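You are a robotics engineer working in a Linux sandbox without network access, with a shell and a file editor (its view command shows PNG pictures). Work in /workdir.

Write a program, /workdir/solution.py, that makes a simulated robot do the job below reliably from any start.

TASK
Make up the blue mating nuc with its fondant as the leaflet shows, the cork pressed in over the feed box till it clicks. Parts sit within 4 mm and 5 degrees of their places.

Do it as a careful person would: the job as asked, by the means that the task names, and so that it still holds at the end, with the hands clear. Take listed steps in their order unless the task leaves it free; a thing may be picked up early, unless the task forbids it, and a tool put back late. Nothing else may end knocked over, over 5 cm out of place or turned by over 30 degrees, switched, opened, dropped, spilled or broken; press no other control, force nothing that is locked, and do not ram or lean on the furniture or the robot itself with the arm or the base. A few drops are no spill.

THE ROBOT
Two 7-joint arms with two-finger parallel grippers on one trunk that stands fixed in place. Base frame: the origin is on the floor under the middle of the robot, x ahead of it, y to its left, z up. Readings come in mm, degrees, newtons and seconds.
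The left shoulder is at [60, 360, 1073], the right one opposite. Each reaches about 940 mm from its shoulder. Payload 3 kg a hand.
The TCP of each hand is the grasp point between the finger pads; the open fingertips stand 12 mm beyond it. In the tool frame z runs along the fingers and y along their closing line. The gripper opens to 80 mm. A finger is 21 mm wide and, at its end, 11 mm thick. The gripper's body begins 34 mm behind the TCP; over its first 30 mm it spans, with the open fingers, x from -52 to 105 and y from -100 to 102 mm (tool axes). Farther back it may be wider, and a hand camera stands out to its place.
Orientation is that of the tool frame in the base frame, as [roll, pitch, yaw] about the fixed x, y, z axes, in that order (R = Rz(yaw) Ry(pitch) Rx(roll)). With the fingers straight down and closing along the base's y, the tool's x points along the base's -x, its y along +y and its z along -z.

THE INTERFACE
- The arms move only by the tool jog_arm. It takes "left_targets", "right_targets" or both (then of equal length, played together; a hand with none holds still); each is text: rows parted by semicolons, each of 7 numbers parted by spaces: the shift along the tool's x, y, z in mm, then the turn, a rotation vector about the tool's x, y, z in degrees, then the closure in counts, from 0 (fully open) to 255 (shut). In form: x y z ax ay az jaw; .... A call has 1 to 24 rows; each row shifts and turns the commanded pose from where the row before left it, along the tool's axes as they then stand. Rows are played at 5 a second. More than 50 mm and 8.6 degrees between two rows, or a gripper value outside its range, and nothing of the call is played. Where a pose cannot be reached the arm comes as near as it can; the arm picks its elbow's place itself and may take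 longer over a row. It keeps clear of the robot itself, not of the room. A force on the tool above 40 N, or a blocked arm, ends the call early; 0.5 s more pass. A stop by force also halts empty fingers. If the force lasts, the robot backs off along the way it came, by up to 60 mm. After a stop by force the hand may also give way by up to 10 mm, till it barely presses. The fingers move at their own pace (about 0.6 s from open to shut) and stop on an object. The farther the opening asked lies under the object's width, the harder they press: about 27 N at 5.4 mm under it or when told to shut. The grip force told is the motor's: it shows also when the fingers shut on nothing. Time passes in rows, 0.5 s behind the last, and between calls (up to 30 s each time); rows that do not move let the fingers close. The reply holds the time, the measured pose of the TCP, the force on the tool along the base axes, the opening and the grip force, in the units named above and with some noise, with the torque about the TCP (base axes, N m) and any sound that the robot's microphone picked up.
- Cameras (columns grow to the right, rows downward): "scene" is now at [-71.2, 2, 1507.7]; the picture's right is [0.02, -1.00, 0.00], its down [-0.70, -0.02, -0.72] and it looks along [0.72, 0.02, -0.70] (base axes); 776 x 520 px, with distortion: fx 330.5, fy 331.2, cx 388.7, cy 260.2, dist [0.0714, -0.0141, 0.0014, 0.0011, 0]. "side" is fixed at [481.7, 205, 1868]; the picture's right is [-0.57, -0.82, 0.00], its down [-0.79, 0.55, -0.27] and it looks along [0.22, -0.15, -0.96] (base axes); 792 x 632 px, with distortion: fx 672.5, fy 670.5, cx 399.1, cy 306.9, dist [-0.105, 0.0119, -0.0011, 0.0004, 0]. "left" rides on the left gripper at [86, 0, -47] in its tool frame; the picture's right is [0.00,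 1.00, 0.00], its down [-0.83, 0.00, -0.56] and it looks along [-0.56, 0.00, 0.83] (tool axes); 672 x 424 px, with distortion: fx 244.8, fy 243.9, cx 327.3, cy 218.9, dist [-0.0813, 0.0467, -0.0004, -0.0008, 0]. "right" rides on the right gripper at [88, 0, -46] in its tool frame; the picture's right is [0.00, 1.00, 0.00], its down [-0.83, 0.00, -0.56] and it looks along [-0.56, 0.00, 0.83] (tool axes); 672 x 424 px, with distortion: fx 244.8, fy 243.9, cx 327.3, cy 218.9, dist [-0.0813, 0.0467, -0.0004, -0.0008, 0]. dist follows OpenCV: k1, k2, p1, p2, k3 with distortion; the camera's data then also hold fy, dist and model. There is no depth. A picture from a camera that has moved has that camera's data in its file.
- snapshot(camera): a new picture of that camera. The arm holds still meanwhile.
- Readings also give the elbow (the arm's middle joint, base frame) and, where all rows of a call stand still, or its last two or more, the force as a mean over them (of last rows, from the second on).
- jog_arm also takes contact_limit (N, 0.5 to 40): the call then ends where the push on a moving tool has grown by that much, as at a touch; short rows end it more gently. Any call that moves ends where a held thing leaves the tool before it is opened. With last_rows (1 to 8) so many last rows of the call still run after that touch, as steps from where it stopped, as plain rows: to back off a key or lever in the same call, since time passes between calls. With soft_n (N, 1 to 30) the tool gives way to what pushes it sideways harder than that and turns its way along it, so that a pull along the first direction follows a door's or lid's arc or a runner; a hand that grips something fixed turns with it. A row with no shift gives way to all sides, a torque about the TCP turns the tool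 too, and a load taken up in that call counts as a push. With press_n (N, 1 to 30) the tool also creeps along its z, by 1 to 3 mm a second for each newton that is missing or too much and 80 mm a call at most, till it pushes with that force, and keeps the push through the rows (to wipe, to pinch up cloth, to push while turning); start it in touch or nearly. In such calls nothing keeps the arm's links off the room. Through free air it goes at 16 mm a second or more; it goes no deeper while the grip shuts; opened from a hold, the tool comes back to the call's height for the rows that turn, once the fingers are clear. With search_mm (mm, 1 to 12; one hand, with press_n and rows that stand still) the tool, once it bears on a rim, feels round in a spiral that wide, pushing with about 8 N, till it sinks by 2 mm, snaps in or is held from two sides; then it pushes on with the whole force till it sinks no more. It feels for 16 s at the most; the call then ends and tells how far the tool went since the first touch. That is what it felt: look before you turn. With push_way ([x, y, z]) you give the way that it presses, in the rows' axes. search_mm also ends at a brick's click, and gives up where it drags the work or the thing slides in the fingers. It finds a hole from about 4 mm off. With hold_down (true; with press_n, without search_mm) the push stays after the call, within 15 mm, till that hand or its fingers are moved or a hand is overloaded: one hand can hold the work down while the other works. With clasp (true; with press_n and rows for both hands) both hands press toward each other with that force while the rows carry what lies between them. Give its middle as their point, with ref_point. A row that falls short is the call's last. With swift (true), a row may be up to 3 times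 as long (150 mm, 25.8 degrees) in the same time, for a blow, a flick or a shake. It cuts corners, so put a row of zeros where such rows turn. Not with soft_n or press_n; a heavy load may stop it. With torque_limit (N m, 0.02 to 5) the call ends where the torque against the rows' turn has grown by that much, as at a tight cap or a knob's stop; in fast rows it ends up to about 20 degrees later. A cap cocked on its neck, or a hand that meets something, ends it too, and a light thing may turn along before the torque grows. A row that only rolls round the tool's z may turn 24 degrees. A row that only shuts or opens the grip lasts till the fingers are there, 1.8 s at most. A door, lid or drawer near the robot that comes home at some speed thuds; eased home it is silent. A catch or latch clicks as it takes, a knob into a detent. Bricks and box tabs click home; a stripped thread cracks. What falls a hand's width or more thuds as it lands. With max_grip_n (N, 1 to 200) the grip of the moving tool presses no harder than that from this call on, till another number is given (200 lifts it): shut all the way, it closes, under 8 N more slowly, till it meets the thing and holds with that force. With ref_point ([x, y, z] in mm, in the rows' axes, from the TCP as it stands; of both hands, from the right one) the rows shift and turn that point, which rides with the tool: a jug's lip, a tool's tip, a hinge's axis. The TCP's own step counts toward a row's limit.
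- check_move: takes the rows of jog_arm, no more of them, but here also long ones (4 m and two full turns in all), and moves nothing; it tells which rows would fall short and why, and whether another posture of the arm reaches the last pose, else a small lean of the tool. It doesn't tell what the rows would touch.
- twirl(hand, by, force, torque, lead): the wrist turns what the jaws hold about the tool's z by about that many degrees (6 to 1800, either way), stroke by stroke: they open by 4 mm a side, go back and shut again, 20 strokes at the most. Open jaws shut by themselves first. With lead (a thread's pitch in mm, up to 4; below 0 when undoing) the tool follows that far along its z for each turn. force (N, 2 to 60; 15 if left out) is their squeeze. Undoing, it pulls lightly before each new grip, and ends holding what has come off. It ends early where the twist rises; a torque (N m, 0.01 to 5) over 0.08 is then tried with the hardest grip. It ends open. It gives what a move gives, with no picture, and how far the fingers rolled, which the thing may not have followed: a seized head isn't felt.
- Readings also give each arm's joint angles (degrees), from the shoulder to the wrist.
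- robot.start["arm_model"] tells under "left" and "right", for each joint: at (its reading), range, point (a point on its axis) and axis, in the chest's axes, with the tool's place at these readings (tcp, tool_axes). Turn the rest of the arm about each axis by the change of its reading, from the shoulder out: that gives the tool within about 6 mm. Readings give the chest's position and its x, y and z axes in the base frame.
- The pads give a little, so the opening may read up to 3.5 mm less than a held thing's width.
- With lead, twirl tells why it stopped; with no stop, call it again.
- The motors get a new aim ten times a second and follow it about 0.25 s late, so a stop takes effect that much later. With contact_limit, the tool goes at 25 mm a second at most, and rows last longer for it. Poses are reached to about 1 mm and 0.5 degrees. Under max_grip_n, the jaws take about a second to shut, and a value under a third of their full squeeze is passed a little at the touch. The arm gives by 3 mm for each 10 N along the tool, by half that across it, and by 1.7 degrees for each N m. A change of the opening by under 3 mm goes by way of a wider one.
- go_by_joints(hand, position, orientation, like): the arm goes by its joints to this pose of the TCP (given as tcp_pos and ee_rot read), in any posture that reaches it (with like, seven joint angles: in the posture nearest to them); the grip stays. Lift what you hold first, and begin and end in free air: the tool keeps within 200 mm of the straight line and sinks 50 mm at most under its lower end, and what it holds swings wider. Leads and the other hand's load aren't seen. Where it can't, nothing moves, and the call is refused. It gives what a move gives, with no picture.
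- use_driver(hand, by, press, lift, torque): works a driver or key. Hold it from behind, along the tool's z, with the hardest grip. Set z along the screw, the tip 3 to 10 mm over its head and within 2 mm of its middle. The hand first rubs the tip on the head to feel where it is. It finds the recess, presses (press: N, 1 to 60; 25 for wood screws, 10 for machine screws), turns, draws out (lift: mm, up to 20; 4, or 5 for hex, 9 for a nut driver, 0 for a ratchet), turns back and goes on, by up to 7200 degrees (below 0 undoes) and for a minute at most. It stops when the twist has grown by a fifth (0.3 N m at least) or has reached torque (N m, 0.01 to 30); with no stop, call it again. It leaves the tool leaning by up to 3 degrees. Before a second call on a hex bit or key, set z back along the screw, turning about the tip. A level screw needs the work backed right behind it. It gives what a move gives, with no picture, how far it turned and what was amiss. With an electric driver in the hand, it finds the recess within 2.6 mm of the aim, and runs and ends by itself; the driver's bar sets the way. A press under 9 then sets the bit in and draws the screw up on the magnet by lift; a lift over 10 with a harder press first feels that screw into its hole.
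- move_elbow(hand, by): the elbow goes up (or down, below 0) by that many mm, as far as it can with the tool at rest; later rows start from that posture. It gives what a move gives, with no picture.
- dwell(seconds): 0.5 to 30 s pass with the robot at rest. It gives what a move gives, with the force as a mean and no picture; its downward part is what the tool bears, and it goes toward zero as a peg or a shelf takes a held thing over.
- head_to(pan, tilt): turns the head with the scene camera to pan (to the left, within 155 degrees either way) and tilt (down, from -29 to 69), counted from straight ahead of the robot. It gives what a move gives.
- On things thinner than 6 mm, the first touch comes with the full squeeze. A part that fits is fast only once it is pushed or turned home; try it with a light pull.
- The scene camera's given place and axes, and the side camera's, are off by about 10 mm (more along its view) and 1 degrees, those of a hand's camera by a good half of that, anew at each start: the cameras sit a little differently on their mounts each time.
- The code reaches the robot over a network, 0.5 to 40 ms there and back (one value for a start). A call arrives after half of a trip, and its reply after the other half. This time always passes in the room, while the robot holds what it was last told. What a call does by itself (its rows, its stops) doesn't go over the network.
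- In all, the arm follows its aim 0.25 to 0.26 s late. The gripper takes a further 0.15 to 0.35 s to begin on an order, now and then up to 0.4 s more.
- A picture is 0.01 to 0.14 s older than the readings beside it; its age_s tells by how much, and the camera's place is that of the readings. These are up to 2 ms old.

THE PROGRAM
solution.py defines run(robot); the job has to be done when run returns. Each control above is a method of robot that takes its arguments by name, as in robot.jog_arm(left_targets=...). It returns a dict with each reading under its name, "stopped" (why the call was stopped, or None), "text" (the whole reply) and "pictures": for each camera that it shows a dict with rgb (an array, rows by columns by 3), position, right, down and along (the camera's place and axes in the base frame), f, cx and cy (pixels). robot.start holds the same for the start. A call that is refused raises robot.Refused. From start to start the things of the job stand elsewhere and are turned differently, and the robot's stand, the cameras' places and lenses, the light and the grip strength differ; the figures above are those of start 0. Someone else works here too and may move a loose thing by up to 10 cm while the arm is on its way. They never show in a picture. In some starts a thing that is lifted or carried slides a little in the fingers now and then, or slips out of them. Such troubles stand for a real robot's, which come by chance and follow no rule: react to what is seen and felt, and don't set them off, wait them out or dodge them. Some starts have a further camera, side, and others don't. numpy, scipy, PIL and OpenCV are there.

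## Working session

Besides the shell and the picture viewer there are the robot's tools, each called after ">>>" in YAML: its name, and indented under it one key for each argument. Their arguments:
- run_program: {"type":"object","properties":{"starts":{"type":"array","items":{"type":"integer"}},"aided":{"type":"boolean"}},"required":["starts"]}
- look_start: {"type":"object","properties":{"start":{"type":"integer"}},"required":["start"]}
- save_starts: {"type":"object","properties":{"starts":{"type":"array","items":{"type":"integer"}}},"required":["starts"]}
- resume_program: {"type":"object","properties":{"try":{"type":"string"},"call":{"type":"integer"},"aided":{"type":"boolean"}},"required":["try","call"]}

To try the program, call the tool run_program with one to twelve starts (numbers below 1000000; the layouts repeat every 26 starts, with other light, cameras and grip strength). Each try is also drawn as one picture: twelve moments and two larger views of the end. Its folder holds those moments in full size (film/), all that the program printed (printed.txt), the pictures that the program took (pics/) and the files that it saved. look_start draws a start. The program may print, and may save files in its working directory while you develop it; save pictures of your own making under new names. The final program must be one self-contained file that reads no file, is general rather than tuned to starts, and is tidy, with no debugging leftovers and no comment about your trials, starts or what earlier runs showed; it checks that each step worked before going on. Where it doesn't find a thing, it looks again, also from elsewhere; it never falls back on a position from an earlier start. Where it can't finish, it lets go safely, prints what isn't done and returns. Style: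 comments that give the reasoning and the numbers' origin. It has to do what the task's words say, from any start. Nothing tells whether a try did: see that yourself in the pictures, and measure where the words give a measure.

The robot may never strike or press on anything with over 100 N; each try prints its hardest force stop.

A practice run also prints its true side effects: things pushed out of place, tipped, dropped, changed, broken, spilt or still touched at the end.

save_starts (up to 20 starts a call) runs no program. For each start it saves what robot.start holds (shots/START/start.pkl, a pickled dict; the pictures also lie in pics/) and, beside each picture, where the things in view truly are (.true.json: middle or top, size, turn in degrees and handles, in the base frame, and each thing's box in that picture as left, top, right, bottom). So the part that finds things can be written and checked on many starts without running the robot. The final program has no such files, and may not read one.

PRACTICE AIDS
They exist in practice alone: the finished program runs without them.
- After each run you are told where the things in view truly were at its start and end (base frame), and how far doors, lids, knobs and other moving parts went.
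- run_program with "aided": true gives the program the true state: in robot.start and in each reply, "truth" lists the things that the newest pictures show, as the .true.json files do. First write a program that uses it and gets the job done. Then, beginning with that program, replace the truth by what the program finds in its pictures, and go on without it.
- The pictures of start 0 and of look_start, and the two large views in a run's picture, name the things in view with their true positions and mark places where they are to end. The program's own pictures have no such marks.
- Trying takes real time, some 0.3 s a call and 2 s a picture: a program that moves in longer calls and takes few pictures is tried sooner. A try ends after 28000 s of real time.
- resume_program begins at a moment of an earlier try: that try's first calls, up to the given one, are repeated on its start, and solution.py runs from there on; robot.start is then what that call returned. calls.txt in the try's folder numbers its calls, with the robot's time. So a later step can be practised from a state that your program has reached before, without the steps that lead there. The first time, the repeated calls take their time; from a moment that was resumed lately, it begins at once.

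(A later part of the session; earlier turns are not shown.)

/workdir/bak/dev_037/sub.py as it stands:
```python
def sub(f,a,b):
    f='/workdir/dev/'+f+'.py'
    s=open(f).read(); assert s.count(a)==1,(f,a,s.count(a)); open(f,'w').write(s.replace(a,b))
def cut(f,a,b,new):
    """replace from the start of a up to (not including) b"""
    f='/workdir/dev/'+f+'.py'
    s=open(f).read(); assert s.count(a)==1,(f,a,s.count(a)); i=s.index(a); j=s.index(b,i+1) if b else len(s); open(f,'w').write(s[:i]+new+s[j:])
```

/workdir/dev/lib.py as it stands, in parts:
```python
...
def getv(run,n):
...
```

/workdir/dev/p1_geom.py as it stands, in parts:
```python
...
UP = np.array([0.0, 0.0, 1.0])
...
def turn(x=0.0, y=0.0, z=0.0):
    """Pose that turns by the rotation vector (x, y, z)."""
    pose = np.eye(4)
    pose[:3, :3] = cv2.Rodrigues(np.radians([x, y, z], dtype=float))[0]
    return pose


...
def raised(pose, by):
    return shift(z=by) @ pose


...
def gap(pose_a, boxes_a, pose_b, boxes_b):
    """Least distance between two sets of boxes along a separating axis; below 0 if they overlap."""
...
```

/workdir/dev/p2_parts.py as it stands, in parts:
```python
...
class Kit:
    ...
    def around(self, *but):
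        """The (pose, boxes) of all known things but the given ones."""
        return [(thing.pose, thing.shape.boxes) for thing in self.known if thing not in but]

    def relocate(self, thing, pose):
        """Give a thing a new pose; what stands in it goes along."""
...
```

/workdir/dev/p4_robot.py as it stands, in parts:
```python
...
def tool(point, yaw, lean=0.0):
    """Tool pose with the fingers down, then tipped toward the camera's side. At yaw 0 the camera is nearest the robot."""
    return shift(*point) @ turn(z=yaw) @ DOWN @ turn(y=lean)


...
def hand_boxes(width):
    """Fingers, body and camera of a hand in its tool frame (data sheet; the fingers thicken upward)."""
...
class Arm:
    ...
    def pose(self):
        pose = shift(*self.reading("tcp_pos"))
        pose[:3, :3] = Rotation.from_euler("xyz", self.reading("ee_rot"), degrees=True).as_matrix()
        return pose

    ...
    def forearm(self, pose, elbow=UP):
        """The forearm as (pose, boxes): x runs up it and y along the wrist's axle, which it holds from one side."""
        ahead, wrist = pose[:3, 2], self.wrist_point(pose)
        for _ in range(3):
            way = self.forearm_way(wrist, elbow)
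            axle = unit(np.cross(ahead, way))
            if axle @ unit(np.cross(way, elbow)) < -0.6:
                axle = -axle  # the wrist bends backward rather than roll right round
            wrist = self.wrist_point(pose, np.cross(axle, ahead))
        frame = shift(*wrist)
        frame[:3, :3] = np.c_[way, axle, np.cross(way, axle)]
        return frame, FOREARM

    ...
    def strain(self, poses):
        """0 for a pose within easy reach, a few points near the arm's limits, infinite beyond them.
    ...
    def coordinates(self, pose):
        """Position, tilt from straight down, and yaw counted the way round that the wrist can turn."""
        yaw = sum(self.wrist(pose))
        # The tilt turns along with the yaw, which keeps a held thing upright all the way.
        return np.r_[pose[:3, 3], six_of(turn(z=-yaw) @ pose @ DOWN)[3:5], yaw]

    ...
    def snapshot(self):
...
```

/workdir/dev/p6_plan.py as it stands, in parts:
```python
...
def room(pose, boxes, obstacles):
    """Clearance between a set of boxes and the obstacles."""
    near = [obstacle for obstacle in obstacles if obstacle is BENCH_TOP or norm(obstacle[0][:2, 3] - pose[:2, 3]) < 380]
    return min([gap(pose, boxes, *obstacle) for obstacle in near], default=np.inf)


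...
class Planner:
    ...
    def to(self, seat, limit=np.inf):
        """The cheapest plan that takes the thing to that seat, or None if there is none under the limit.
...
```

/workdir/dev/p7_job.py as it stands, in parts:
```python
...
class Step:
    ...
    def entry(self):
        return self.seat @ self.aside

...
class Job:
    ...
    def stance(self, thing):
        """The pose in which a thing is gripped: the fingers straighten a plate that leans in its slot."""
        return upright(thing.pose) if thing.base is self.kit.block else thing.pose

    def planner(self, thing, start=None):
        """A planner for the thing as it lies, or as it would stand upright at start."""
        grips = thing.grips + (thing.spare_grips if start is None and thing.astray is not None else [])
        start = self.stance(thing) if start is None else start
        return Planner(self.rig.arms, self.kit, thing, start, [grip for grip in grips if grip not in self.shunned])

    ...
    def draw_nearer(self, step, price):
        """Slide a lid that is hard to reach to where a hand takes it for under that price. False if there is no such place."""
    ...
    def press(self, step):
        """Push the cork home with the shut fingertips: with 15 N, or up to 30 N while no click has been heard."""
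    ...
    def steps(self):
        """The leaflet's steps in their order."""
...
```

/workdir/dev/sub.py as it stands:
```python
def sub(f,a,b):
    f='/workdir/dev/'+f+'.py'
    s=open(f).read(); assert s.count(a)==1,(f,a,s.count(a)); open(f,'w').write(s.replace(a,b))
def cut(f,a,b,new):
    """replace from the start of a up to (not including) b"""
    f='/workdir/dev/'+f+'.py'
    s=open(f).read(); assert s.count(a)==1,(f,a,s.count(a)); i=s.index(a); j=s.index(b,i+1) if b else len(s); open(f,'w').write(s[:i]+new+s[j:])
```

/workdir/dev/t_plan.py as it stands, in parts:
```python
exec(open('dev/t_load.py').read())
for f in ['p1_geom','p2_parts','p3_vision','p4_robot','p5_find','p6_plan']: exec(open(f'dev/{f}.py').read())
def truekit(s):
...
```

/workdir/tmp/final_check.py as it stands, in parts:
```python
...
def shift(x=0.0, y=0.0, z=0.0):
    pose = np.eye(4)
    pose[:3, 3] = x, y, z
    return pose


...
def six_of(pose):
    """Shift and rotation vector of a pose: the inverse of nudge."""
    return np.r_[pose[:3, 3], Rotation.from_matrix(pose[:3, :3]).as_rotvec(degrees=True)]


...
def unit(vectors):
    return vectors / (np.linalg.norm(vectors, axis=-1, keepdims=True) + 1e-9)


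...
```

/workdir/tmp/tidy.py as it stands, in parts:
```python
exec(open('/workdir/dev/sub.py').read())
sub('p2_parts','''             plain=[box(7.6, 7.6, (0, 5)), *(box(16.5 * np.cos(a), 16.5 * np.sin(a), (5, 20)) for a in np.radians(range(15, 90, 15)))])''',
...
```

```bash
cd /workdir; awk '/STEP roof/{f=1} f' runs/042_start230/log.txt | cut -c1-220
```

```text
STEP roof t 586.8
 slide left [-48.5  75.8   0. ] [ 920.5  406.8  786.9   -0.    25.  -162.6]
  at left 596.4 [ 920.  407.  964.   -0.   25. -163.] [   3.   57.  -10.   55.    2.   44. -164.]
   [v60]
  see roof [-1.   0.2 -0. ] 1.0
   [v61]
  see roof [-0.2  0.5 -0.1] 1.0
  STOP left row 8 (left hand): the force on the tool changed by as much [920.3 406.1 791.3] goal [919.4 406.7 781.7] [-0.1, -0.3, 0.1]
  HEARD 607.3 ['the left forearm leant on something, up to 8 N'] None
  at right 614.0 [ 620. -660. 1060.    0.    0.   90.] [ -13.   15.  -17.  100.    5.   65. -122.]
  at left 616.7 [ 654.  280. 1112.   -0.   34. -180.] [  16.   -5.   -8.  132.  -13.   21. -162.]
  at right 620.3 [ 654. -280. 1112.    0.   34.  180.] [   8.   -4.   -1.  131.  -12.   20. -163.]
  found nuc [635.9 148.1 -96.3] 0.67
  found roof [895.2 408.6 107.2] 0.82
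  found frame stand [674.7 446.3  91.7] 0.81
  found slotted block [808.8 105.8  87.7] 0.86
   [v62]
 slide left [ 8.9 28.7  0. ] [ 869.3  343.   787.8    0.    10.  -162.8]
  at left 623.6 [ 869.  343.  965.    0.   10. -163.] [   7.   52.   -9.   58.    4.   61. -162.]
   [v63]
  see roof [-0.8  0.6  0.1] 1.0
   [v64]
  see roof [-0.2 -0.2 -0.1] 1.0
  STOP left row 9 (left hand): the force on the tool changed by as much [867.1 341.7 789.7] goal [866.7 344.8 779.7] [-0.3, -0.4, 0.8]
  at left 637.4 [ 654.  280. 1112.   -0.   34. -180.] [  17.   -5.  -10.  130.  -14.   21. -161.]
  at right 638.6 [ 654. -280. 1112.    0.   34.  180.] [   8.   -5.   -1.  131.  -12.   21. -163.]
  found nuc [636.4 148.1 -96.4] 0.75
  found roof [871.4 408.3 106.6] 0.8
  found frame stand [674.5 445.7  91.8] 0.83
  found slotted block [808.8 105.6  87.7] 0.86
   [v65]
 plan left [870.1 409.  792.9   5.   -5.  -73.7] open 36 price 8.9
  at left 643.6 [870. 409. 970.   5.  -5. -74.] [  1.  58. -12.  45.  15.  72. -82.]
   [v66]
  see roof [-0.5  0.  -0.1] 1.0
   [v67]
  see roof [-0.6 -0.2  0. ] 1.0
 grip 20.2 20 40.3 [-1.1, -1.2, 3.7]
  at left 656.0 [638. 149. 954.   0.  -5. -96.] [ 24.  19.  -6. 112.   9.  49. -83.]
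  at right 660.0 [616. -42. 987.   0. -30.  84.] [ 13.  16.  14. 116.  36.  37. -85.]
 held [ 0.2 -0.3 -0.9  0.5  0.1 -0.1] 0.97
  see nuc [-0.4 -0.5  0.1] 0.6
   [v68]
  STOP left row 5 (left hand): the force on the tool changed by as much [639.3 148.5 933.5] goal [636.5 149.3 930.1] [-0.2, -0.1, -1.3]
 held [ 0.  -0.3 -0.9  0.3  0.1 -0.1] 0.97
  see nuc [-0.5 -0.7  0.3] 0.59
   [v69]
  HEARD 669.7 ['heard: pop'] pop
  STOP left row 5 (left hand): the force on the tool changed by as much [637.6 147.9 933.3] goal [638.7 147.5 929.2] [1.1, -0.8, -1.1]
 held [ 0.3 -0.4 -0.9  0.3 -0.  -0. ] 0.97
  see nuc [-0.5 -0.3  0.1] 0.62
   [v70]
  settle 3 [-0.3 -0.4  0.4] [ 0.  -0.1 -0.4]
  STOP left row 5 (left hand): the force on the tool changed by as much [638.6 147.3 933.3] goal [638.2 146.8 929.2] [0.4, 0.0, -1.2]
 held [ 0.2 -0.4 -0.9  0.2 -0.1 -0.1] 0.96
  see nuc [-0.6 -0.8  0.3] 0.61
   [v71]
  STOP left row 5 (left hand): the force on the tool changed by as much [637.8 149.3 933.2] goal [638.2 149.6 929. ] [-0.1, -0.2, -2.5]
 held [ 0.  -0.3 -0.9  0.2 -0.1 -0.1] 0.96
  see nuc [-0.6 -0.5  0.2] 0.68
   [v72]
  STOP left row 5 (left hand): the force on the tool changed by as much [639.7 149.4 933.2] goal [639.4 149.1 929.4] [-0.4, -0.4, -2.0]
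 held [-0.2 -0.1 -0.8  0.2 -0.1 -0.2] 0.96
  see nuc [-0.6 -0.6  0.3] 0.62
   [v73]
  STOP left row 5 (left hand): the force on the tool changed by as much [637.6 149.2 933. ] goal [637.  149.5 929.5] [-0.5, -0.2, 0.3]
 held [ 0.5 -0.4 -0.9  0.1 -0.1 -0.1] 0.97
  see nuc [-0.5 -0.7  0.3] 0.59
   [v74]
  STOP left row 5 (left hand): the force on the tool changed by as much [637.3 147.6 933.3] goal [637.5 146.9 929. ] [1.3, 0.4, 0.0]
 held [ 0.2 -0.2 -0.9  0.1 -0.1 -0.1] 0.95
  see nuc [-0.6 -0.4  0.1] 0.59
   [v75]
  STOP left row 5 (left hand): the force on the tool changed by as much [638.8 150.4 933.3] goal [638.4 151.2 929.1] [0.1, -0.6, -1.7]
TROUBLE roof it does not go in t 709.1
  HEARD 711.8 ['left hand out of reach, approached as far as the arm can: row 9 (row 9: the arm is stretched; short by 12.0 mm and 1.0 degrees)'] None
  at left 711.8 [872. 408. 817.   0.  -5. -74.] [ -2.  66.  -8.  30.  12.  84. -80.]
  short [ -19.2  -10.1 -153.4   -0.2    0.3    0.7] [-1.5, 65.6, -7.6, 29.9, 11.5, 83.6, -80.1]
  HEARD 717.4 ['left hand out of reach, approached as far as the arm can: row 8 (row 8: the arm is stretched; short by 12.0 mm and 0.0 degrees)'] None
  at left 717.4 [872. 408. 817.   0.  -5. -74.] [ -2.  68.  -8.  27.  12.  85. -80.]
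  short [ -10.5   -8.7 -149.6    0.1   -0.     0.2] [-2.3, 67.5, -8.1, 27.0, 12.3, 85.0, -80.2]
  HEARD 723.1 ['left hand out of reach, approached as far as the arm can: row 8 (row 8: the arm is stretched; short by 9.0 mm and 0.0 degrees)'] None
  at left 723.1 [872. 408. 817.   0.  -5. -74.] [ -4.  68.  -1.  25.   5.  86. -78.]
  short [ -13.2   -8.6 -150.    -0.     0.1   -0.3] [-4.2, 68.3, -0.6, 25.1, 5.2, 85.5, -78.1]
TROUBLE roof the arm does not get there t 726.3
  HEARD 728.7 ['left hand out of reach, approached as far as the arm can: row 8 (row 8: the arm is stretched; short by 8.0 mm and 0.0 degrees)'] None
  at left 728.7 [872. 408. 817.   0.  -5. -74.] [ -5.  68.   2.  25.   3.  85. -79.]
  short [ -11.4   -7.8 -152.1   -0.1   -0.4    0.3] [-5.1, 68.2, 1.9, 25.1, 3.4, 85.4, -78.6]
  HEARD 735.2 ['left hand out of reach, approached as far as the arm can: row 8 (row 8: the arm is stretched; short by 7.0 mm and 0.0 degrees)'] None
  at left 735.2 [872. 408. 817.   0.  -5. -74.] [ -5.  71.   2.  21.   3.  87. -78.]
  short [ -10.5   -8.7 -152.4   -0.2    0.1    0. ] [-5.0, 70.6, 2.0, 20.7, 2.8, 87.4, -78.1]
  HEARD 741.9 ['left hand out of reach, approached as far as the arm can: row 8 (row 8: the arm is stretched; short by 12.0 mm and 0.0 degrees)'] None
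  at left 741.9 [872. 408. 817.   0.  -5. -74.] [ -6.  68.   4.  25.   1.  86. -78.]
  short [ -11.4   -9.6 -154.4    0.2    0.1   -0.1] [-5.5, 68.1, 3.8, 25.0, 1.1, 86.1, -77.7]
TROUBLE roof the arm does not get there t 745.0
  HEARD 747.6 ['left hand out of reach, approached as far as the arm can: row 8 (row 8: the arm is stretched; short by 10.0 mm and 0.0 degrees)'] None
  at left 747.6 [872. 408. 817.   0.  -5. -74.] [ -6.  68.   4.  26.   0.  85. -78.]
  short [  -9.3   -6.7 -149.    -0.3    0.1   -0.1] [-5.8, 68.2, 4.5, 25.7, 0.5, 84.8, -77.8]
  HEARD 753.7 ['left hand out of reach, approached as far as the arm can: row 9 (row 9: the arm is stretched; short by 11.0 mm and 0.0 degrees)'] None
  at left 753.7 [872. 408. 817.   0.  -5. -74.] [ -6.  64.   5.  32.  -0.  82. -78.]
  short [ -10.2   -8.9 -155.1   -0.2    0.1    0. ] [-6.3, 64.1, 5.3, 32.4, -0.2, 82.4, -77.6]
  HEARD 759.8 ['left hand out of reach, approached as far as the arm can: row 8 (row 8: the arm is stretched; short by 7.0 mm and 0.0 degrees)'] None
  at left 759.8 [872. 408. 817.   0.  -5. -74.] [ -6.  64.   5.  33.   0.  82. -78.]
  short [  -9.6   -9.3 -152.7    0.1   -0.2   -0.1] [-6.5, 64.0, 5.3, 32.8, 0.2, 82.2, -77.7]
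TROUBLE roof the arm does not get there t 762.7
  HEARD 765.3 ['left hand out of reach, approached as far as the arm can: row 8 (row 8: the arm is stretched; short by 12.0 mm and 0.0 degrees)'] None
  at left 765.3 [872. 408. 817.   0.  -5. -74.] [ -6.  65.   6.  31.  -1.  83. -78.]
  short [  -9.4   -8.5 -149.7    0.     0.3   -0.1] [-6.4, 65.3, 5.6, 30.9, -0.6, 82.9, -77.5]
  HEARD 771.0 ['left hand out of reach, approached as far as the arm can: row 8 (row 8: the arm is stretched; short by 10.0 mm and 0.0 degrees)'] None
  at left 771.0 [872. 408. 817.   0.  -5. -74.] [ -6.  68.   6.  25.  -1.  86. -78.]
  short [ -10.7   -8.7 -153.7    0.1   -0.2    0. ] [-6.3, 68.0, 6.4, 25.4, -0.9, 85.7, -77.5]
  HEARD 776.7 ['left hand out of reach, approached as far as the arm can: row 8 (row 8: the arm is stretched; short by 7.0 mm and 0.0 degrees)'] None
  at left 776.7 [872. 408. 817.   0.  -5. -74.] [ -6.  67.   6.  27.  -1.  84. -77.]
  short [ -11.5   -7.3 -151.1   -0.3    0.2    0. ] [-6.1, 67.2, 5.8, 27.3, -0.9, 84.2, -77.4]
TROUBLE roof the arm does not get there t 779.9
  HEARD 782.3 ['left hand out of reach, approached as far as the arm can: row 8 (row 8: the arm is stretched; short by 9.0 mm and 0.0 degrees)'] None
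  at left 782.3 [872. 408. 817.   0.  -5. -74.] [ -6.  67.   6.  28.  -1.  84. -78.]
  short [  -8.8   -8.1 -150.4    0.2    0.1    0.1] [-6.5, 66.7, 6.2, 28.1, -1.0, 84.3, -77.7]
  HEARD 788.1 ['left hand out of reach, approached as far as the arm can: row 8 (row 8: the arm is stretched; short by 10.0 mm and 0.0 degrees)'] None
  at left 788.1 [872. 408. 817.   0.  -5. -74.] [ -7.  64.   7.  33.  -1.  82. -77.]
  short [ -13.9   -9.1 -150.8   -0.2   -0.1    0.1] [-6.6, 64.2, 6.6, 32.7, -1.2, 81.8, -77.3]
  HEARD 795.0 ['left hand out of reach, approached as far as the arm can: row 8 (row 8: the arm is stretched; short by 6.0 mm and 0.0 degrees)'] None
  at left 795.0 [872. 408. 817.   0.  -5. -74.] [ -7.  63.   7.  34.  -2.  81. -78.]
  short [  -9.8   -8.3 -150.7   -0.2   -0.1    0.1] [-7.1, 63.4, 7.2, 34.4, -1.6, 81.0, -77.5]
TROUBLE roof the arm does not get there t 799.0
  HEARD 801.5 ['left hand out of reach, approached as far as the arm can: row 8 (row 8: the arm is stretched; short by 8.0 mm and 0.0 degrees)'] None
  at left 801.5 [872. 408. 817.   0.  -5. -74.] [ -7.  68.   7.  26.  -2.  85. -78.]
  short [  -7.1   -7.5 -150.9    0.    -0.     0.2] [-6.9, 67.8, 7.4, 26.3, -2.1, 85.0, -77.7]
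  HEARD 807.5 ['left hand out of reach, approached as far as the arm can: row 9 (row 9: the arm is stretched; short by 10.0 mm and 0.0 degrees)'] None
  at left 807.5 [872. 408. 817.   0.  -5. -74.] [ -7.  66.   7.  29.  -2.  84. -78.]
  short [ -10.3   -8.5 -152.3    0.    -0.     0.1] [-6.6, 66.1, 6.8, 29.1, -1.5, 83.8, -77.5]
  HEARD 813.0 ['left hand out of reach, approached as far as the arm can: row 8 (row 8: the arm is stretched; short by 8.0 mm and 0.0 degrees)'] None
  at left 813.0 [872. 408. 817.   0.  -5. -74.] [ -7.  66.   7.  30.  -2.  83. -77.]
  short [  -8.4   -7.2 -151.2   -0.1    0.1   -0.3] [-6.9, 65.6, 7.1, 30.2, -1.8, 83.0, -77.1]
  at left 818.4 [ 620.  660. 1060.    0.    0.  -90.] [ -26.   16.   -2.   99.    0.   65. -118.]
  at right 822.1 [ 620. -660. 1060.    0.    0.   90.] [ -18.   16.  -12.  100.    4.   65. -120.]
```

View /workdir/runs/042_start230/film.png

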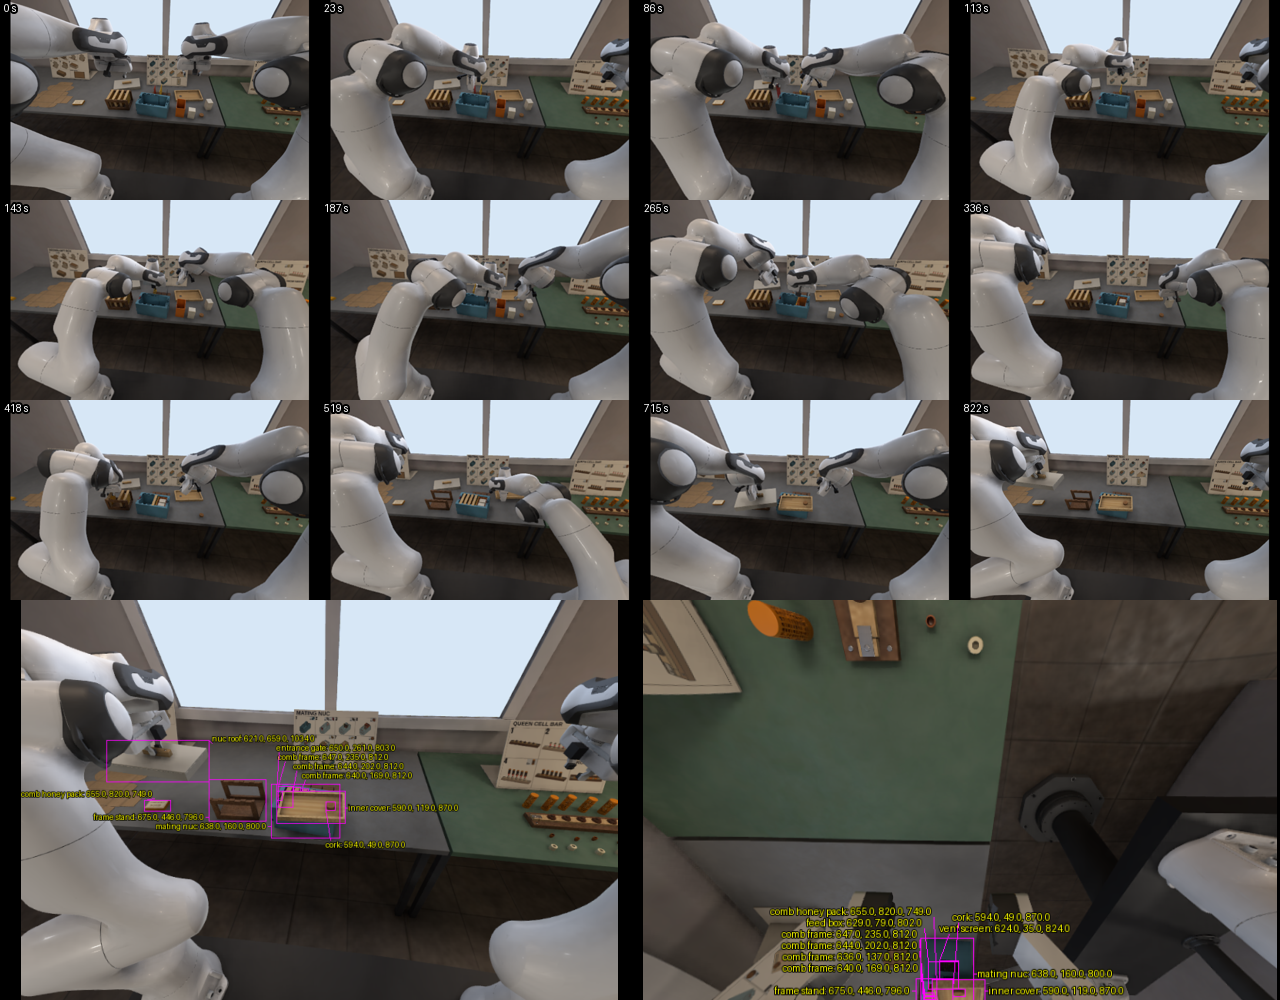

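```bash
cd /workdir; export OMP_NUM_THREADS=1; grep -H "leant" runs/0[34]*/log.txt | cut -c1-170; grep -n "" runs/042_start230/calls.txt | sed -n 1,3p | cut -c1-200; awk '$0 ~ /press_n/' runs/042_start230/calls.txt | tail -5 | cut -c1-200; cat > tmp/t_fa.py <<'EOF'
exec(open('dev/lib.py').read())
exec(open('dev/p7_job.py').read())
V,kit,th=getv('042_start230',61)
class R: start={f'{s}_{k}':v for s in('left','right') for k,v in (('tcp_pos',[650,280*(1 if s=='left' else -1),1000]),('ee_rot',[180,0,180]))}
job=Job(R); job.kit=kit; arm=job.rig.left
for p in ([920.5,406.8,786.9],[862,337,786.9],[862,337,783]):
    T=tool(p,-162.6,25)
    fr,bx=arm.forearm(T)
    print(fr[:3,3].round(),fr[:3,:3].T.round(2),[(t.name,round(gap(fr,bx,t.pose,t.shape.boxes),1)) for t in (kit.cover,kit.nuc,kit.stand)])
EOF
python3 tmp/t_fa.py
```

```text
runs/033_start155/log.txt:  HEARD 657.1 ['the right forearm leant on something, up to 45 N'] None
runs/033_start155/log.txt:  HEARD 660.7 ['the right forearm leant on something, up to 6 N'] None
runs/033_start161/log.txt:  HEARD 463.1 ['the right forearm leant on something, up to 26 N'] None
runs/033_start161/log.txt:  HEARD 464.4 ['the right forearm leant on something, up to 38 N'] None
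runs/033_start161/log.txt:  HEARD 468.0 ['the right forearm leant on something, up to 4 N'] None
runs/042_start204/log.txt:  HEARD 606.6 ['the left forearm leant on something, up to 8 N'] None
runs/042_start230/log.txt:  HEARD 607.3 ['the left forearm leant on something, up to 8 N'] None
runs/042_start256/log.txt:  HEARD 570.3 ['the left forearm leant on something, up to 15 N'] None
1:1 6.0 s jog_arm
2:2 6.7 s jog_arm
3:3 6.7 s snapshot
[757. 391. 940.] [[-0.85 -0.04  0.52]
 [ 0.06  0.99  0.16]
 [-0.52  0.17 -0.84]] [('inner cover', 78.0), ('nuc', 83.7), ('frame stand', 20.8)]
[702. 343. 945.] [[-0.7   0.02  0.71]
 [ 0.29  0.92  0.26]
 [-0.65  0.39 -0.65]] [('inner cover', 26.4), ('nuc', 36.2), ('frame stand', 38.0)]
[702. 343. 941.] [[-0.7   0.02  0.72]
 [ 0.29  0.92  0.26]
 [-0.65  0.39 -0.65]] [('inner cover', 25.6), ('nuc', 34.8), ('frame stand', 34.1)]
```

```bash
cd /workdir; awk '$2>599 && $2<610' runs/042_start230/calls.txt; cp solution.py bak/dev_042_solution.py; cat > solution.py <<'EOF'
import numpy as np, pickle
def run(robot):
    s=robot.start
    for k in ("left_tcp_pos","left_ee_rot","left_joint angles","left_elbow","left_ft_force"): print(k,s[k])
    print(s["text"][:300])
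    robot.head_to(pan=15,tilt=44)
    robot.snapshot(camera="scene"); robot.snapshot(camera="right")
    try: robot.snapshot(camera="side")
    except robot.Refused as e: print(e)
EOF
```

```text
379 600.0 s jog_arm
380 601.1 s jog_arm
381 603.2 s jog_arm
382 604.5 s jog_arm
383 607.3 s jog_arm
384 608.2 s jog_arm
385 609.7 s jog_arm
```

>>> resume_program:
  try: "042_start230"
  call: 383

```text
start 230: the program ran to its end; ended at 602 s after 4 calls; force stops 0; side effects: none; picture: runs/043_start230/film.png
truly, at the start (base frame, mm): mating nuc middle [639.0, 161.0, 800.0], turned -97.0 degrees; comb frame middle [673.0, 514.0, 811.0], turned -88.0 degrees; comb frame middle [674.0, 469.0, 811.0], turned -88.0 degrees; comb frame middle [675.0, 424.0, 811.0], turned -88.0 degrees; comb frame middle [677.0, 379.0, 811.0], turned -88.0 degrees; entrance gate middle [811.0, 160.0, 801.0], turned -94.0 degrees; queen excluder middle [807.0, 105.0, 799.0], turned -94.0 degrees; vent screen middle [804.0, 50.0, 780.0], turned -94.0 degrees; feed box middle [634.0, -72.0, 790.0], turned -95.0 degrees; fondant block middle [704.0, -302.0, 783.0], turned 12.0 degrees; fondant block middle [594.0, -155.0, 783.0], turned -96.0 degrees; inner cover middle [845.0, -149.0, 750.0], turned 98.0 degrees; nuc roof middle [949.0, 472.0, 769.0], turned 107.0 degrees; cork middle [609.0, -240.0, 750.0], turned 51.0 degrees; frame stand middle [675.0, 446.0, 796.0], turned -88.0 degrees; slotted block middle [807.0, 103.0, 753.0], turned -94.0 degrees
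truly, at the end (base frame, mm): mating nuc middle [638.0, 160.0, 800.0], turned -97.0 degrees; comb frame middle [673.0, 514.0, 811.0], turned -88.0 degrees; comb frame middle [674.0, 469.0, 811.0], turned -88.0 degrees; comb frame middle [675.0, 424.0, 811.0], turned -88.0 degrees; comb frame middle [677.0, 379.0, 811.0], turned -88.0 degrees; entrance gate middle [650.0, 261.0, 803.0], turned -97.0 degrees; queen excluder middle [633.0, 117.0, 805.0], turned -97.0 degrees; vent screen middle [625.0, 35.0, 824.0], turned 83.0 degrees; feed box middle [628.0, 78.0, 879.0], turned 83.0 degrees; fondant block middle [704.0, -302.0, 783.0], turned 12.0 degrees; fondant block middle [594.0, -155.0, 783.0], turned -96.0 degrees; inner cover middle [845.0, -149.0, 750.0], turned 98.0 degrees; nuc roof middle [949.0, 472.0, 769.0], turned 107.0 degrees; cork middle [609.0, -240.0, 750.0], turned 51.0 degrees; frame stand middle [675.0, 446.0, 796.0], turned -88.0 degrees; slotted block middle [808.0, 105.0, 753.0], turned -92.0 degrees
left_tcp_pos [863.2, 337.1, 784.7]
left_ee_rot [179.5, -24.5, 18.3]
left_joint angles [10.2, 60.8, -10.6, 75.7, -1.1, 21.3, -154.1]
left_elbow [372.7, 318.6, 1152.9]
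left_ft_force [-0.8, -0.3, 0.3]
time: 601.2
left_tcp_pos: [863.2, 337.1, 784.7]
left_ee_rot: [179.5, -24.5, 18.3]
left_ft_force: [-0.8, -0.3, 0.3]
left_mean force: [0.44, -0.36, -0.13]
left_torque: [0.0, 0.03, 0.02]
left_gripper_width: 49.8
left_grasp_force: 0.1
left_joint angles: [10.2, 60.8, -10.6, 75.7, -1.1, 21.3, -154.1]
left
```

```bash
cd /workdir; ls runs/043_start230/pics | tail -8; python3 - <<'EOF'
import glob,cv2,numpy as np
f=sorted(glob.glob('/workdir/runs/043_start230/pics/*.png'))[-3:]
print(f)
ims=[cv2.imread(x) for x in f]
ims=[cv2.resize(i,(900,int(900*i.shape[0]/i.shape[1]))) for i in ims]
cv2.imwrite('/workdir/tmp/a.png',np.vstack(ims))
EOF
```

```text
430_scene.json
430_scene.png
431_right.json
431_right.png
432_side.json
432_side.png
['/workdir/runs/043_start230/pics/430_scene.png', '/workdir/runs/043_start230/pics/431_right.png', '/workdir/runs/043_start230/pics/432_side.png']
```

View /workdir/tmp/a.png

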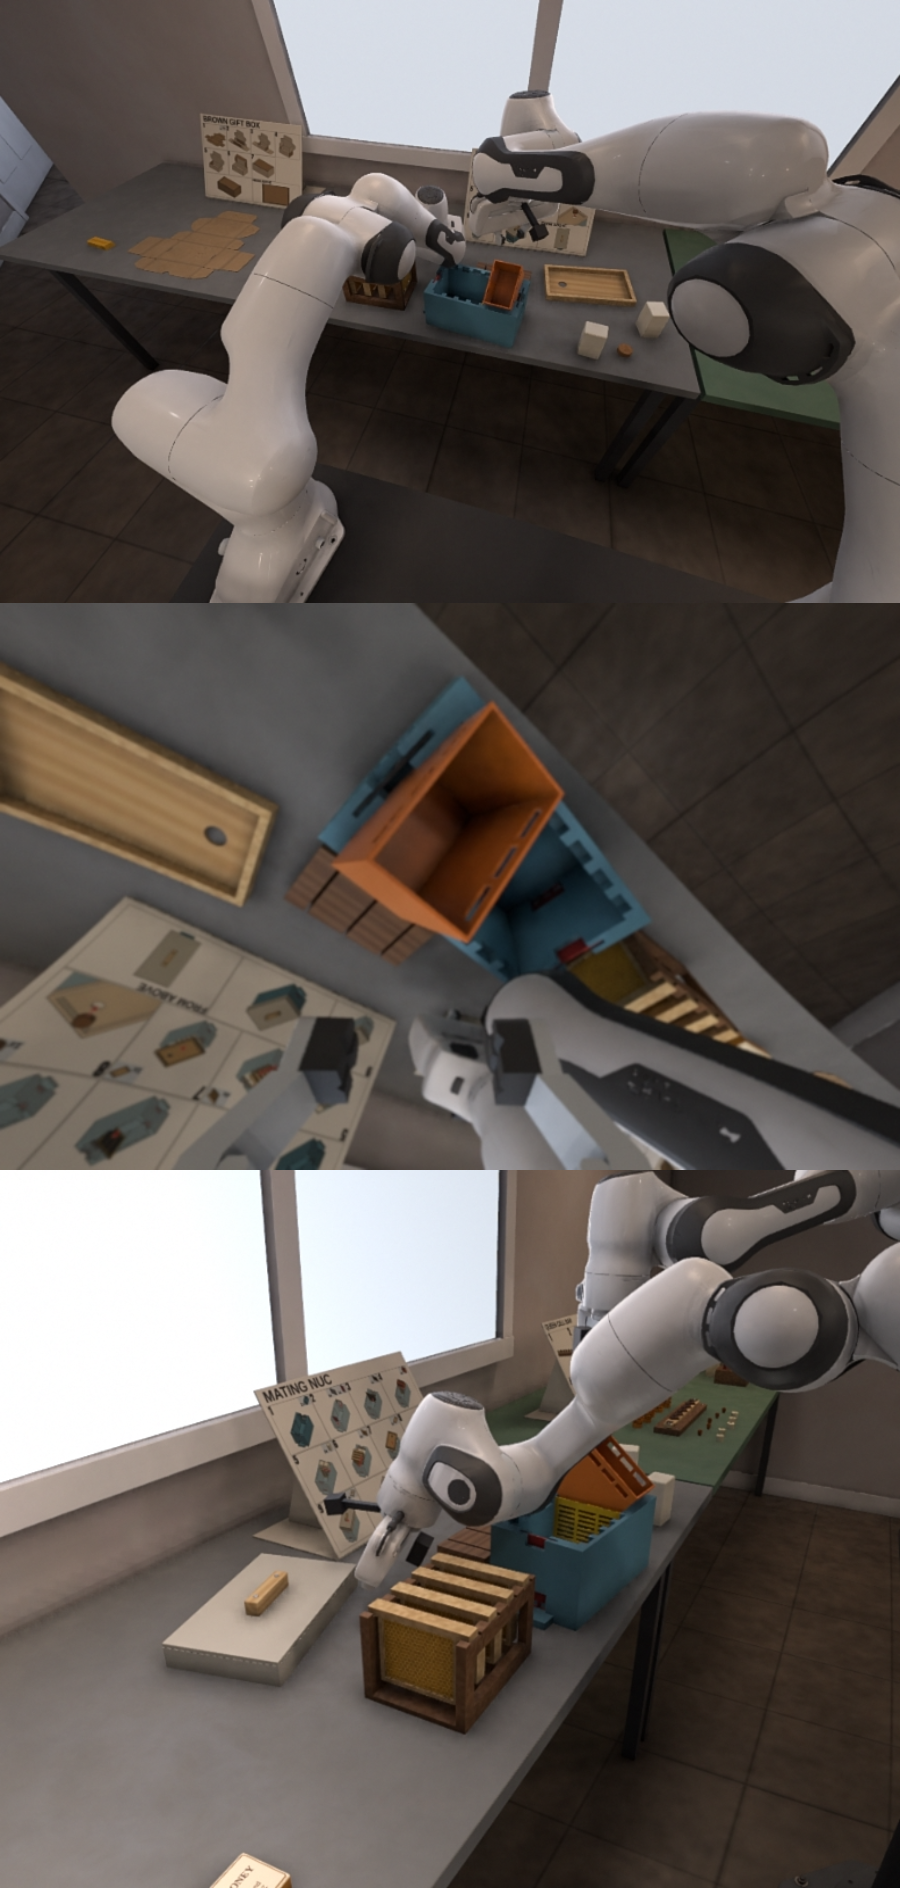

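```bash
cd /workdir; export OMP_NUM_THREADS=1; python3 - <<'EOF'
exec(open('/workdir/dev/sub.py').read())
sub('p4_robot','''x runs up it and y along the wrist's axle, which it holds from one side."""''','''x runs up it and y along the wrist's axle, which it holds from the robot's middle."""''')
sub('p4_robot','''        frame = shift(*wrist)
        frame[:3, :3] = np.c_[way, axle, np.cross(way, axle)]''','''        frame, inward = shift(*wrist), -self.sign * axle  # the arms are mirror images
        frame[:3, :3] = np.c_[way, inward, np.cross(way, inward)]''')
EOF
cat >> tmp/t_fa.py <<'EOF'
T=tool([863.2,337.1,784.7],-162.6,25)
fr,bx=arm.forearm(T,unit(np.array([372.7,318.6,1152.9])-arm.shoulder)); print(fr[:3,3].round(),gap(fr,bx,kit.cover.pose,kit.cover.shape.boxes))
EOF
python3 tmp/t_fa.py; ls dev/t_*.py; head -30 dev/t_load.py
```

```text
[757. 391. 940.] [[-0.85 -0.04  0.52]
 [-0.06 -0.99 -0.16]
 [ 0.52 -0.17  0.84]] [('inner cover', 4.3), ('nuc', 10.1), ('frame stand', 20.8)]
[702. 343. 945.] [[-0.7   0.02  0.71]
 [-0.29 -0.92 -0.26]
 [ 0.65 -0.39  0.65]] [('inner cover', -23.7), ('nuc', -5.4), ('frame stand', 38.0)]
[702. 343. 941.] [[-0.7   0.02  0.72]
 [-0.29 -0.92 -0.26]
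 [ 0.65 -0.39  0.65]] [('inner cover', -27.6), ('nuc', -9.3), ('frame stand', 34.1)]
[700. 326. 939.] -19.91570038974615
dev/t_cal.py
dev/t_cal0.py
dev/t_fall.py
dev/t_find.py
dev/t_grey.py
dev/t_load.py
dev/t_parts.py
dev/t_plan.py
dev/t_rec.py
import sys,time;sys.path.insert(0,'dev')
from util import *
def loadviews(path):
    L=pickle.load(open(path,'rb'));V=[]
    for d in L:
        v=View.__new__(View);v.__dict__.update(d);v.rgb=v.rgb.astype(np.float32);v.maps={};V.append(v)
    return V
def truepose(t):
    T=shift(t['centre'][0],t['centre'][1],t['foot_top_z'][0])@turn(z=t['yaw'])
    if t['name']=='mating nuc': T=T@shift(12)
    if t['size'][0]==3: T=T@shift(0,0,t['size'][2]/2)@turn(y=-2)@shift(0,0,-t['size'][2]/2)
    return T
```

```bash
cd /workdir; export OMP_NUM_THREADS=1; cat > tmp/t_all.py <<'EOF'
import sys,re
exec(open('dev/lib.py').read())
exec(open('dev/p7_job.py').read())
newf=Arm.forearm
def oldf(self,pose,elbow=UP):
    fr,b=newf(self,pose,elbow)
    if self.sign>0: fr=fr@np.diag([1.,-1,-1,1])
    return fr,b
runs={}
for p in sorted(glob.glob('runs/0[34]*/v001_stock.pkl')):
    d=p.split('/')[1]; runs[int(d.split('start')[1])%26]=d
class R: start={f'{s}_{k}':v for s in('left','right') for k,v in (('tcp_pos',[650,280*(1 if s=='left' else -1),1000]),('ee_rot',[180,0,180]))}
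for L in range(int(sys.argv[1]),26,2):
    V,kit,th=getv(runs[L]+'/../'+runs[L] if 0 else runs[L],1)
    job=Job(R); job.kit=kit; out=[]
    for step in job.steps():
        t=step.thing
        if t.placed or t.pose is None: continue
        res=[]
        for f in (oldf,newf):
            Arm.forearm=f
            plan=job.planner(t).to(step.entry,60)
            Arm.forearm=newf
            if plan:
                g=min(room(*plan.arm.forearm(job.stance(t)@plan.grip.take),kit.around(t)),room(*plan.arm.forearm(step.entry@plan.twin@plan.grip.hold),kit.around(t)))
                res.append((plan.arm.side[0],round(plan.price,1),round(g)))
            else: res.append(None)
        if res[0]!=res[1] or res[1] is None or res[1][1]>11 or res[1][2]<25: out.append(f'{t.name}:{res[0]}->{res[1] if res[0]!=res[1] else "="}')
        t.pose,t.base=step.seat,step.host
    print(L,runs[L],' '.join(out).replace("'",""),flush=True)
EOF
(python3 tmp/t_all.py 0 > tmp/o0.txt 2>&1 &  python3 tmp/t_all.py 1 > tmp/o1.txt 2>&1; wait); cat tmp/o0.txt tmp/o1.txt | sort -n | sed 's/np.float64//g'
```

```text
0 040_start208 vent screen:None->=
1 040_start209 vent screen:None->= fondant block:(r, (17.0), 127)->=
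2 040_start210 vent screen:None->=
3 040_start211 vent screen:None->=
4 041_start212 vent screen:None->= inner cover:(r, (12.6), 34)->= roof:(l, (11.2), 43)->=
5 041_start213 entrance gate:(r, (11.2), 38)->= vent screen:None->=
6 041_start214 vent screen:None->= roof:None->=
7 041_start215 vent screen:None->=
8 041_start216 vent screen:None->= fondant block:(r, (11.1), 89)->= cork:(r, (0.0), 23)->=
9 041_start217 vent screen:None->=
10 041_start218 vent screen:None->=
11 041_start219 vent screen:None->=
12 041_start220 vent screen:None->=
13 041_start221 vent screen:None->=
14 041_start222 entrance gate:(l, (11.1), 59)->= vent screen:None->=
15 042_start223 vent screen:None->=
16 042_start224 vent screen:None->=
17 042_start225 vent screen:None->=
18 042_start226 vent screen:None->=
19 042_start227 vent screen:None->=
20 042_start228 vent screen:None->=
21 042_start229 vent screen:None->=
22 042_start256 vent screen:None->= roof:None->=
23 042_start231 vent screen:None->=
24 042_start232 vent screen:None->= inner cover:None->=
25 040_start207 vent screen:None->=
```

```bash
cd /workdir; export OMP_NUM_THREADS=1; for r in 041_start214 042_start232; do echo $r; awk '/STEP inner cover/{f=1} f' runs/$r/log.txt | grep "STEP\|slide\|plan\|relay\|found roof\|found inner" | cut -c1-160; done; cat > tmp/t_slide.py <<'EOF'
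exec(open('dev/lib.py').read())
exec(open('dev/p7_job.py').read())
class R: start={f'{s}_{k}':v for s in('left','right') for k,v in (('tcp_pos',[650,280*(1 if s=='left' else -1),1000]),('ee_rot',[180,0,180]))}
for run,name in (('041_start204','roof'),('041_start214','roof'),('042_start232','inner cover')):
    V,kit,th=getv(run,1)
    job=Job(R); job.kit=kit
    for step in job.steps():
        t=step.thing
        if t.name==name: break
        t.pose,t.base=step.seat,step.host
    def slide(thing,goal,arm,press):
        print('   slide',six_of(thing.pose)[[0,1]].round(1),six_of(goal)[[0,1]].round(1),arm.side,arm.coordinates(thing.pose@press.take).round(),[(round(room(p@press.take,hand_boxes(50),kit.around(thing)),1),round(room(*arm.forearm(p@press.take),kit.around(thing)),1)) for p in (thing.pose,goal)])
        kit.relocate(thing,goal)
    job.slide=slide
    for k in range(4):
        p=job.planner(t); plan=p.to(step.entry,60); price=plan.price if plan else np.inf
        print(run,k,'price',price,p.prices.min())
        if not(price>13 and p.prices.min()>8): break
        t0=time.time()
        r=job.draw_nearer(step,9) or ('second',job.draw_nearer(step,price-4)); print(r,round(time.time()-t0,1),'s')
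        if r==('second',False): break
EOF
python3 tmp/t_slide.py
```

```text
041_start214
STEP inner cover t 452.8
 plan right [ 786.6 -429.5  759.     0.     0.   -89.8] open 26 price 0.8
STEP cork t 490.3
 plan right [ 624.2 -491.6  759.     0.     0.   100. ] open 49 price 0.0
STEP inner cover t 530.5
STEP roof t 530.5
 slide left [-7.3 49.5  0. ] [ 844.8  176.2  787.6    0.    15.  -188.4]
  found roof [843.9 169.5  81.7] 0.85
 plan left [842.9 169.7 793.    5.    0.  -98.3] open 36 price 8.0
042_start232
STEP inner cover t 516.4
 relay [ 850. -250.  740.    0.    0.   90.]
 plan right [ 776.8 -153.5  759.     0.     0.    70.3] open 26 price 0.0
  found roof [867.  327.6  93.1] 0.74
  found inner cover [ 851.3 -246.3   90.1] 0.66
 plan right [ 785.2 -205.3  759.    -0.    -5.   -89.9] open 26 price 4.6
STEP cork t 594.5
 plan right [ 667.2 -223.8  759.     0.     0.    85. ] open 49 price 0.0
STEP inner cover t 642.7
STEP roof t 642.7
 plan left [866.  327.5 793.    5.    0.  -86.9] open 36 price 8.1
041_start204 0 price inf inf
('second', False) 13.1 s
041_start214 0 price inf inf
   slide [889.4 169.6] [839.4 169.6] left [ 846.  176.  788.    0.   10. -188.] [(61.2, 32.0), (14.5, 34.2)]
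True 1.1 s
041_start214 1 price 7.2614578587434835 5.695183959752418
042_start232 0 price inf 0.0
```

```bash
cd /workdir; export OMP_NUM_THREADS=1; cat > tmp/t_s2.py <<'EOF'
exec(open('dev/lib.py').read())
exec(open('dev/p7_job.py').read())
class R: start={f'{s}_{k}':v for s in('left','right') for k,v in (('tcp_pos',[650,280*(1 if s=='left' else -1),1000]),('ee_rot',[180,0,180]))}
V,kit,th=getv('041_start204',1)
job=Job(R); job.kit=kit
for step in job.steps():
    t=step.thing
    if t.name=='roof': break
    t.pose,t.base=step.seat,step.host
arm=job.rig.left; others=kit.around(t)
for L,a in ((30,180),(50,180),(70,180),(70,155),(90,130),(90,205)):
    goal=shift(*turn(z=a)[:3,0]*L)@t.pose
    pl=job.planner(t,goal).to(step.entry)
    print(L,a,'room',round(room(goal,t.shape.boxes,others)),'price',pl and round(pl.price,1))
    ends=[raised(p,r) for p in (t.pose,goal) for r in (0,130)]
    rows=[]
    for press in t.presses:
        s=max(arm.strain(e@press.take) for e in ends)
        if s<np.inf:
            h=min(room(p@press.take,hand_boxes(50),others) for p in (t.pose,goal)); f=min(room(*arm.forearm(p@press.take),others) for p in (t.pose,goal))
            rows.append((round(min(h,f)),round(h),round(f),round(float(s+press.price),1),arm.coordinates(t.pose@press.take).round()))
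    for r in sorted(rows,key=lambda r:-r[0])[:3]: print('    ',r)
EOF
python3 tmp/t_s2.py; sed -n 1,120p dev/p5b_fallen.py | head -5; grep -n "^def gap" -A22 dev/p1_geom.py
```

```text
30 180 room 74 price None
     (31, 36, 31, 7.8, array([ 905.,  459.,  787.,    0.,   20., -163.]))
     (24, 24, 30, 7.4, array([ 888.,  511.,  787.,    0.,   20., -163.]))
     (16, 27, 16, 6.3, array([ 904.,  459.,  787.,    0.,   25., -163.]))
50 180 room 55 price None
     (17, 17, 33, 7.8, array([ 905.,  459.,  787.,    0.,   20., -163.]))
     (8, 8, 16, 6.3, array([ 904.,  459.,  787.,    0.,   25., -163.]))
     (7, 7, 32, 7.4, array([ 888.,  511.,  787.,    0.,   20., -163.]))
70 180 room 36 price 16.0
     (3, 3, 4, 9.1, array([ 920.,  406.,  787.,    0.,   25., -163.]))
     (-2, -2, 33, 7.8, array([ 905.,  459.,  787.,    0.,   20., -163.]))
     (-4, -4, -4, 8.0, array([ 919.,  406.,  786.,    0.,   30., -163.]))
70 155 room 51 price None
     (5, 5, 33, 7.8, array([ 905.,  459.,  787.,    0.,   20., -163.]))
     (4, 10, 4, 9.1, array([ 920.,  406.,  787.,    0.,   25., -163.]))
     (4, 4, 32, 7.4, array([ 888.,  511.,  787.,    0.,   20., -163.]))
90 130 room 68 price None
     (18, 18, 31, 7.8, array([ 905.,  459.,  787.,    0.,   20., -163.]))
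     (18, 18, 32, 7.4, array([ 888.,  511.,  787.,    0.,   20., -163.]))
     (8, 8, 16, 6.3, array([ 904.,  459.,  787.,    0.,   25., -163.]))
90 205 room 15 price 8.7
     (-12, -12, 16, 7.8, array([ 905.,  459.,  787.,    0.,   20., -163.]))
     (-14, -14, -4, 8.0, array([919., 406., 786.,  -0., -30.,  17.]))
     (-17, -17, -4, 8.0, array([ 919.,  406.,  786.,    0.,   30., -163.]))
# ---------------------------------------------------------------------------
# Finding a part that has fallen and may lie any way up
# ---------------------------------------------------------------------------
CELL = 6.0  # of the grid in which the views are laid over each other
SQUARE = poses_of(Rotation.create_group("O"))  # the 24 ways to turn a cube
198:def gap(pose_a, boxes_a, pose_b, boxes_b):
199-    """Least distance between two sets of boxes along a separating axis; below 0 if they overlap."""
200-    between = inverse(pose_a) @ pose_b
201-    spin = between[:3, :3]
202-    axes = np.vstack([np.eye(3), spin.T, np.cross(np.eye(3)[:, None], spin.T[None]).reshape(9, 3)])
203-    length = np.linalg.norm(axes, axis=1)
204-    axes = axes[length > 0.05] / length[length > 0.05, None]
205-    apart = (apply(between, boxes_b.mean(1))[None] - boxes_a.mean(1)[:, None]) @ axes.T
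206-    reach_a = (boxes_a[:, 1] - boxes_a[:, 0]) / 2 @ np.abs(axes).T
207-    reach_b = (boxes_b[:, 1] - boxes_b[:, 0]) / 2 @ np.abs(axes @ spin).T
208-    return float((np.abs(apart) - reach_a[:, None] - reach_b[None]).max(2).min())
209-
210-
```

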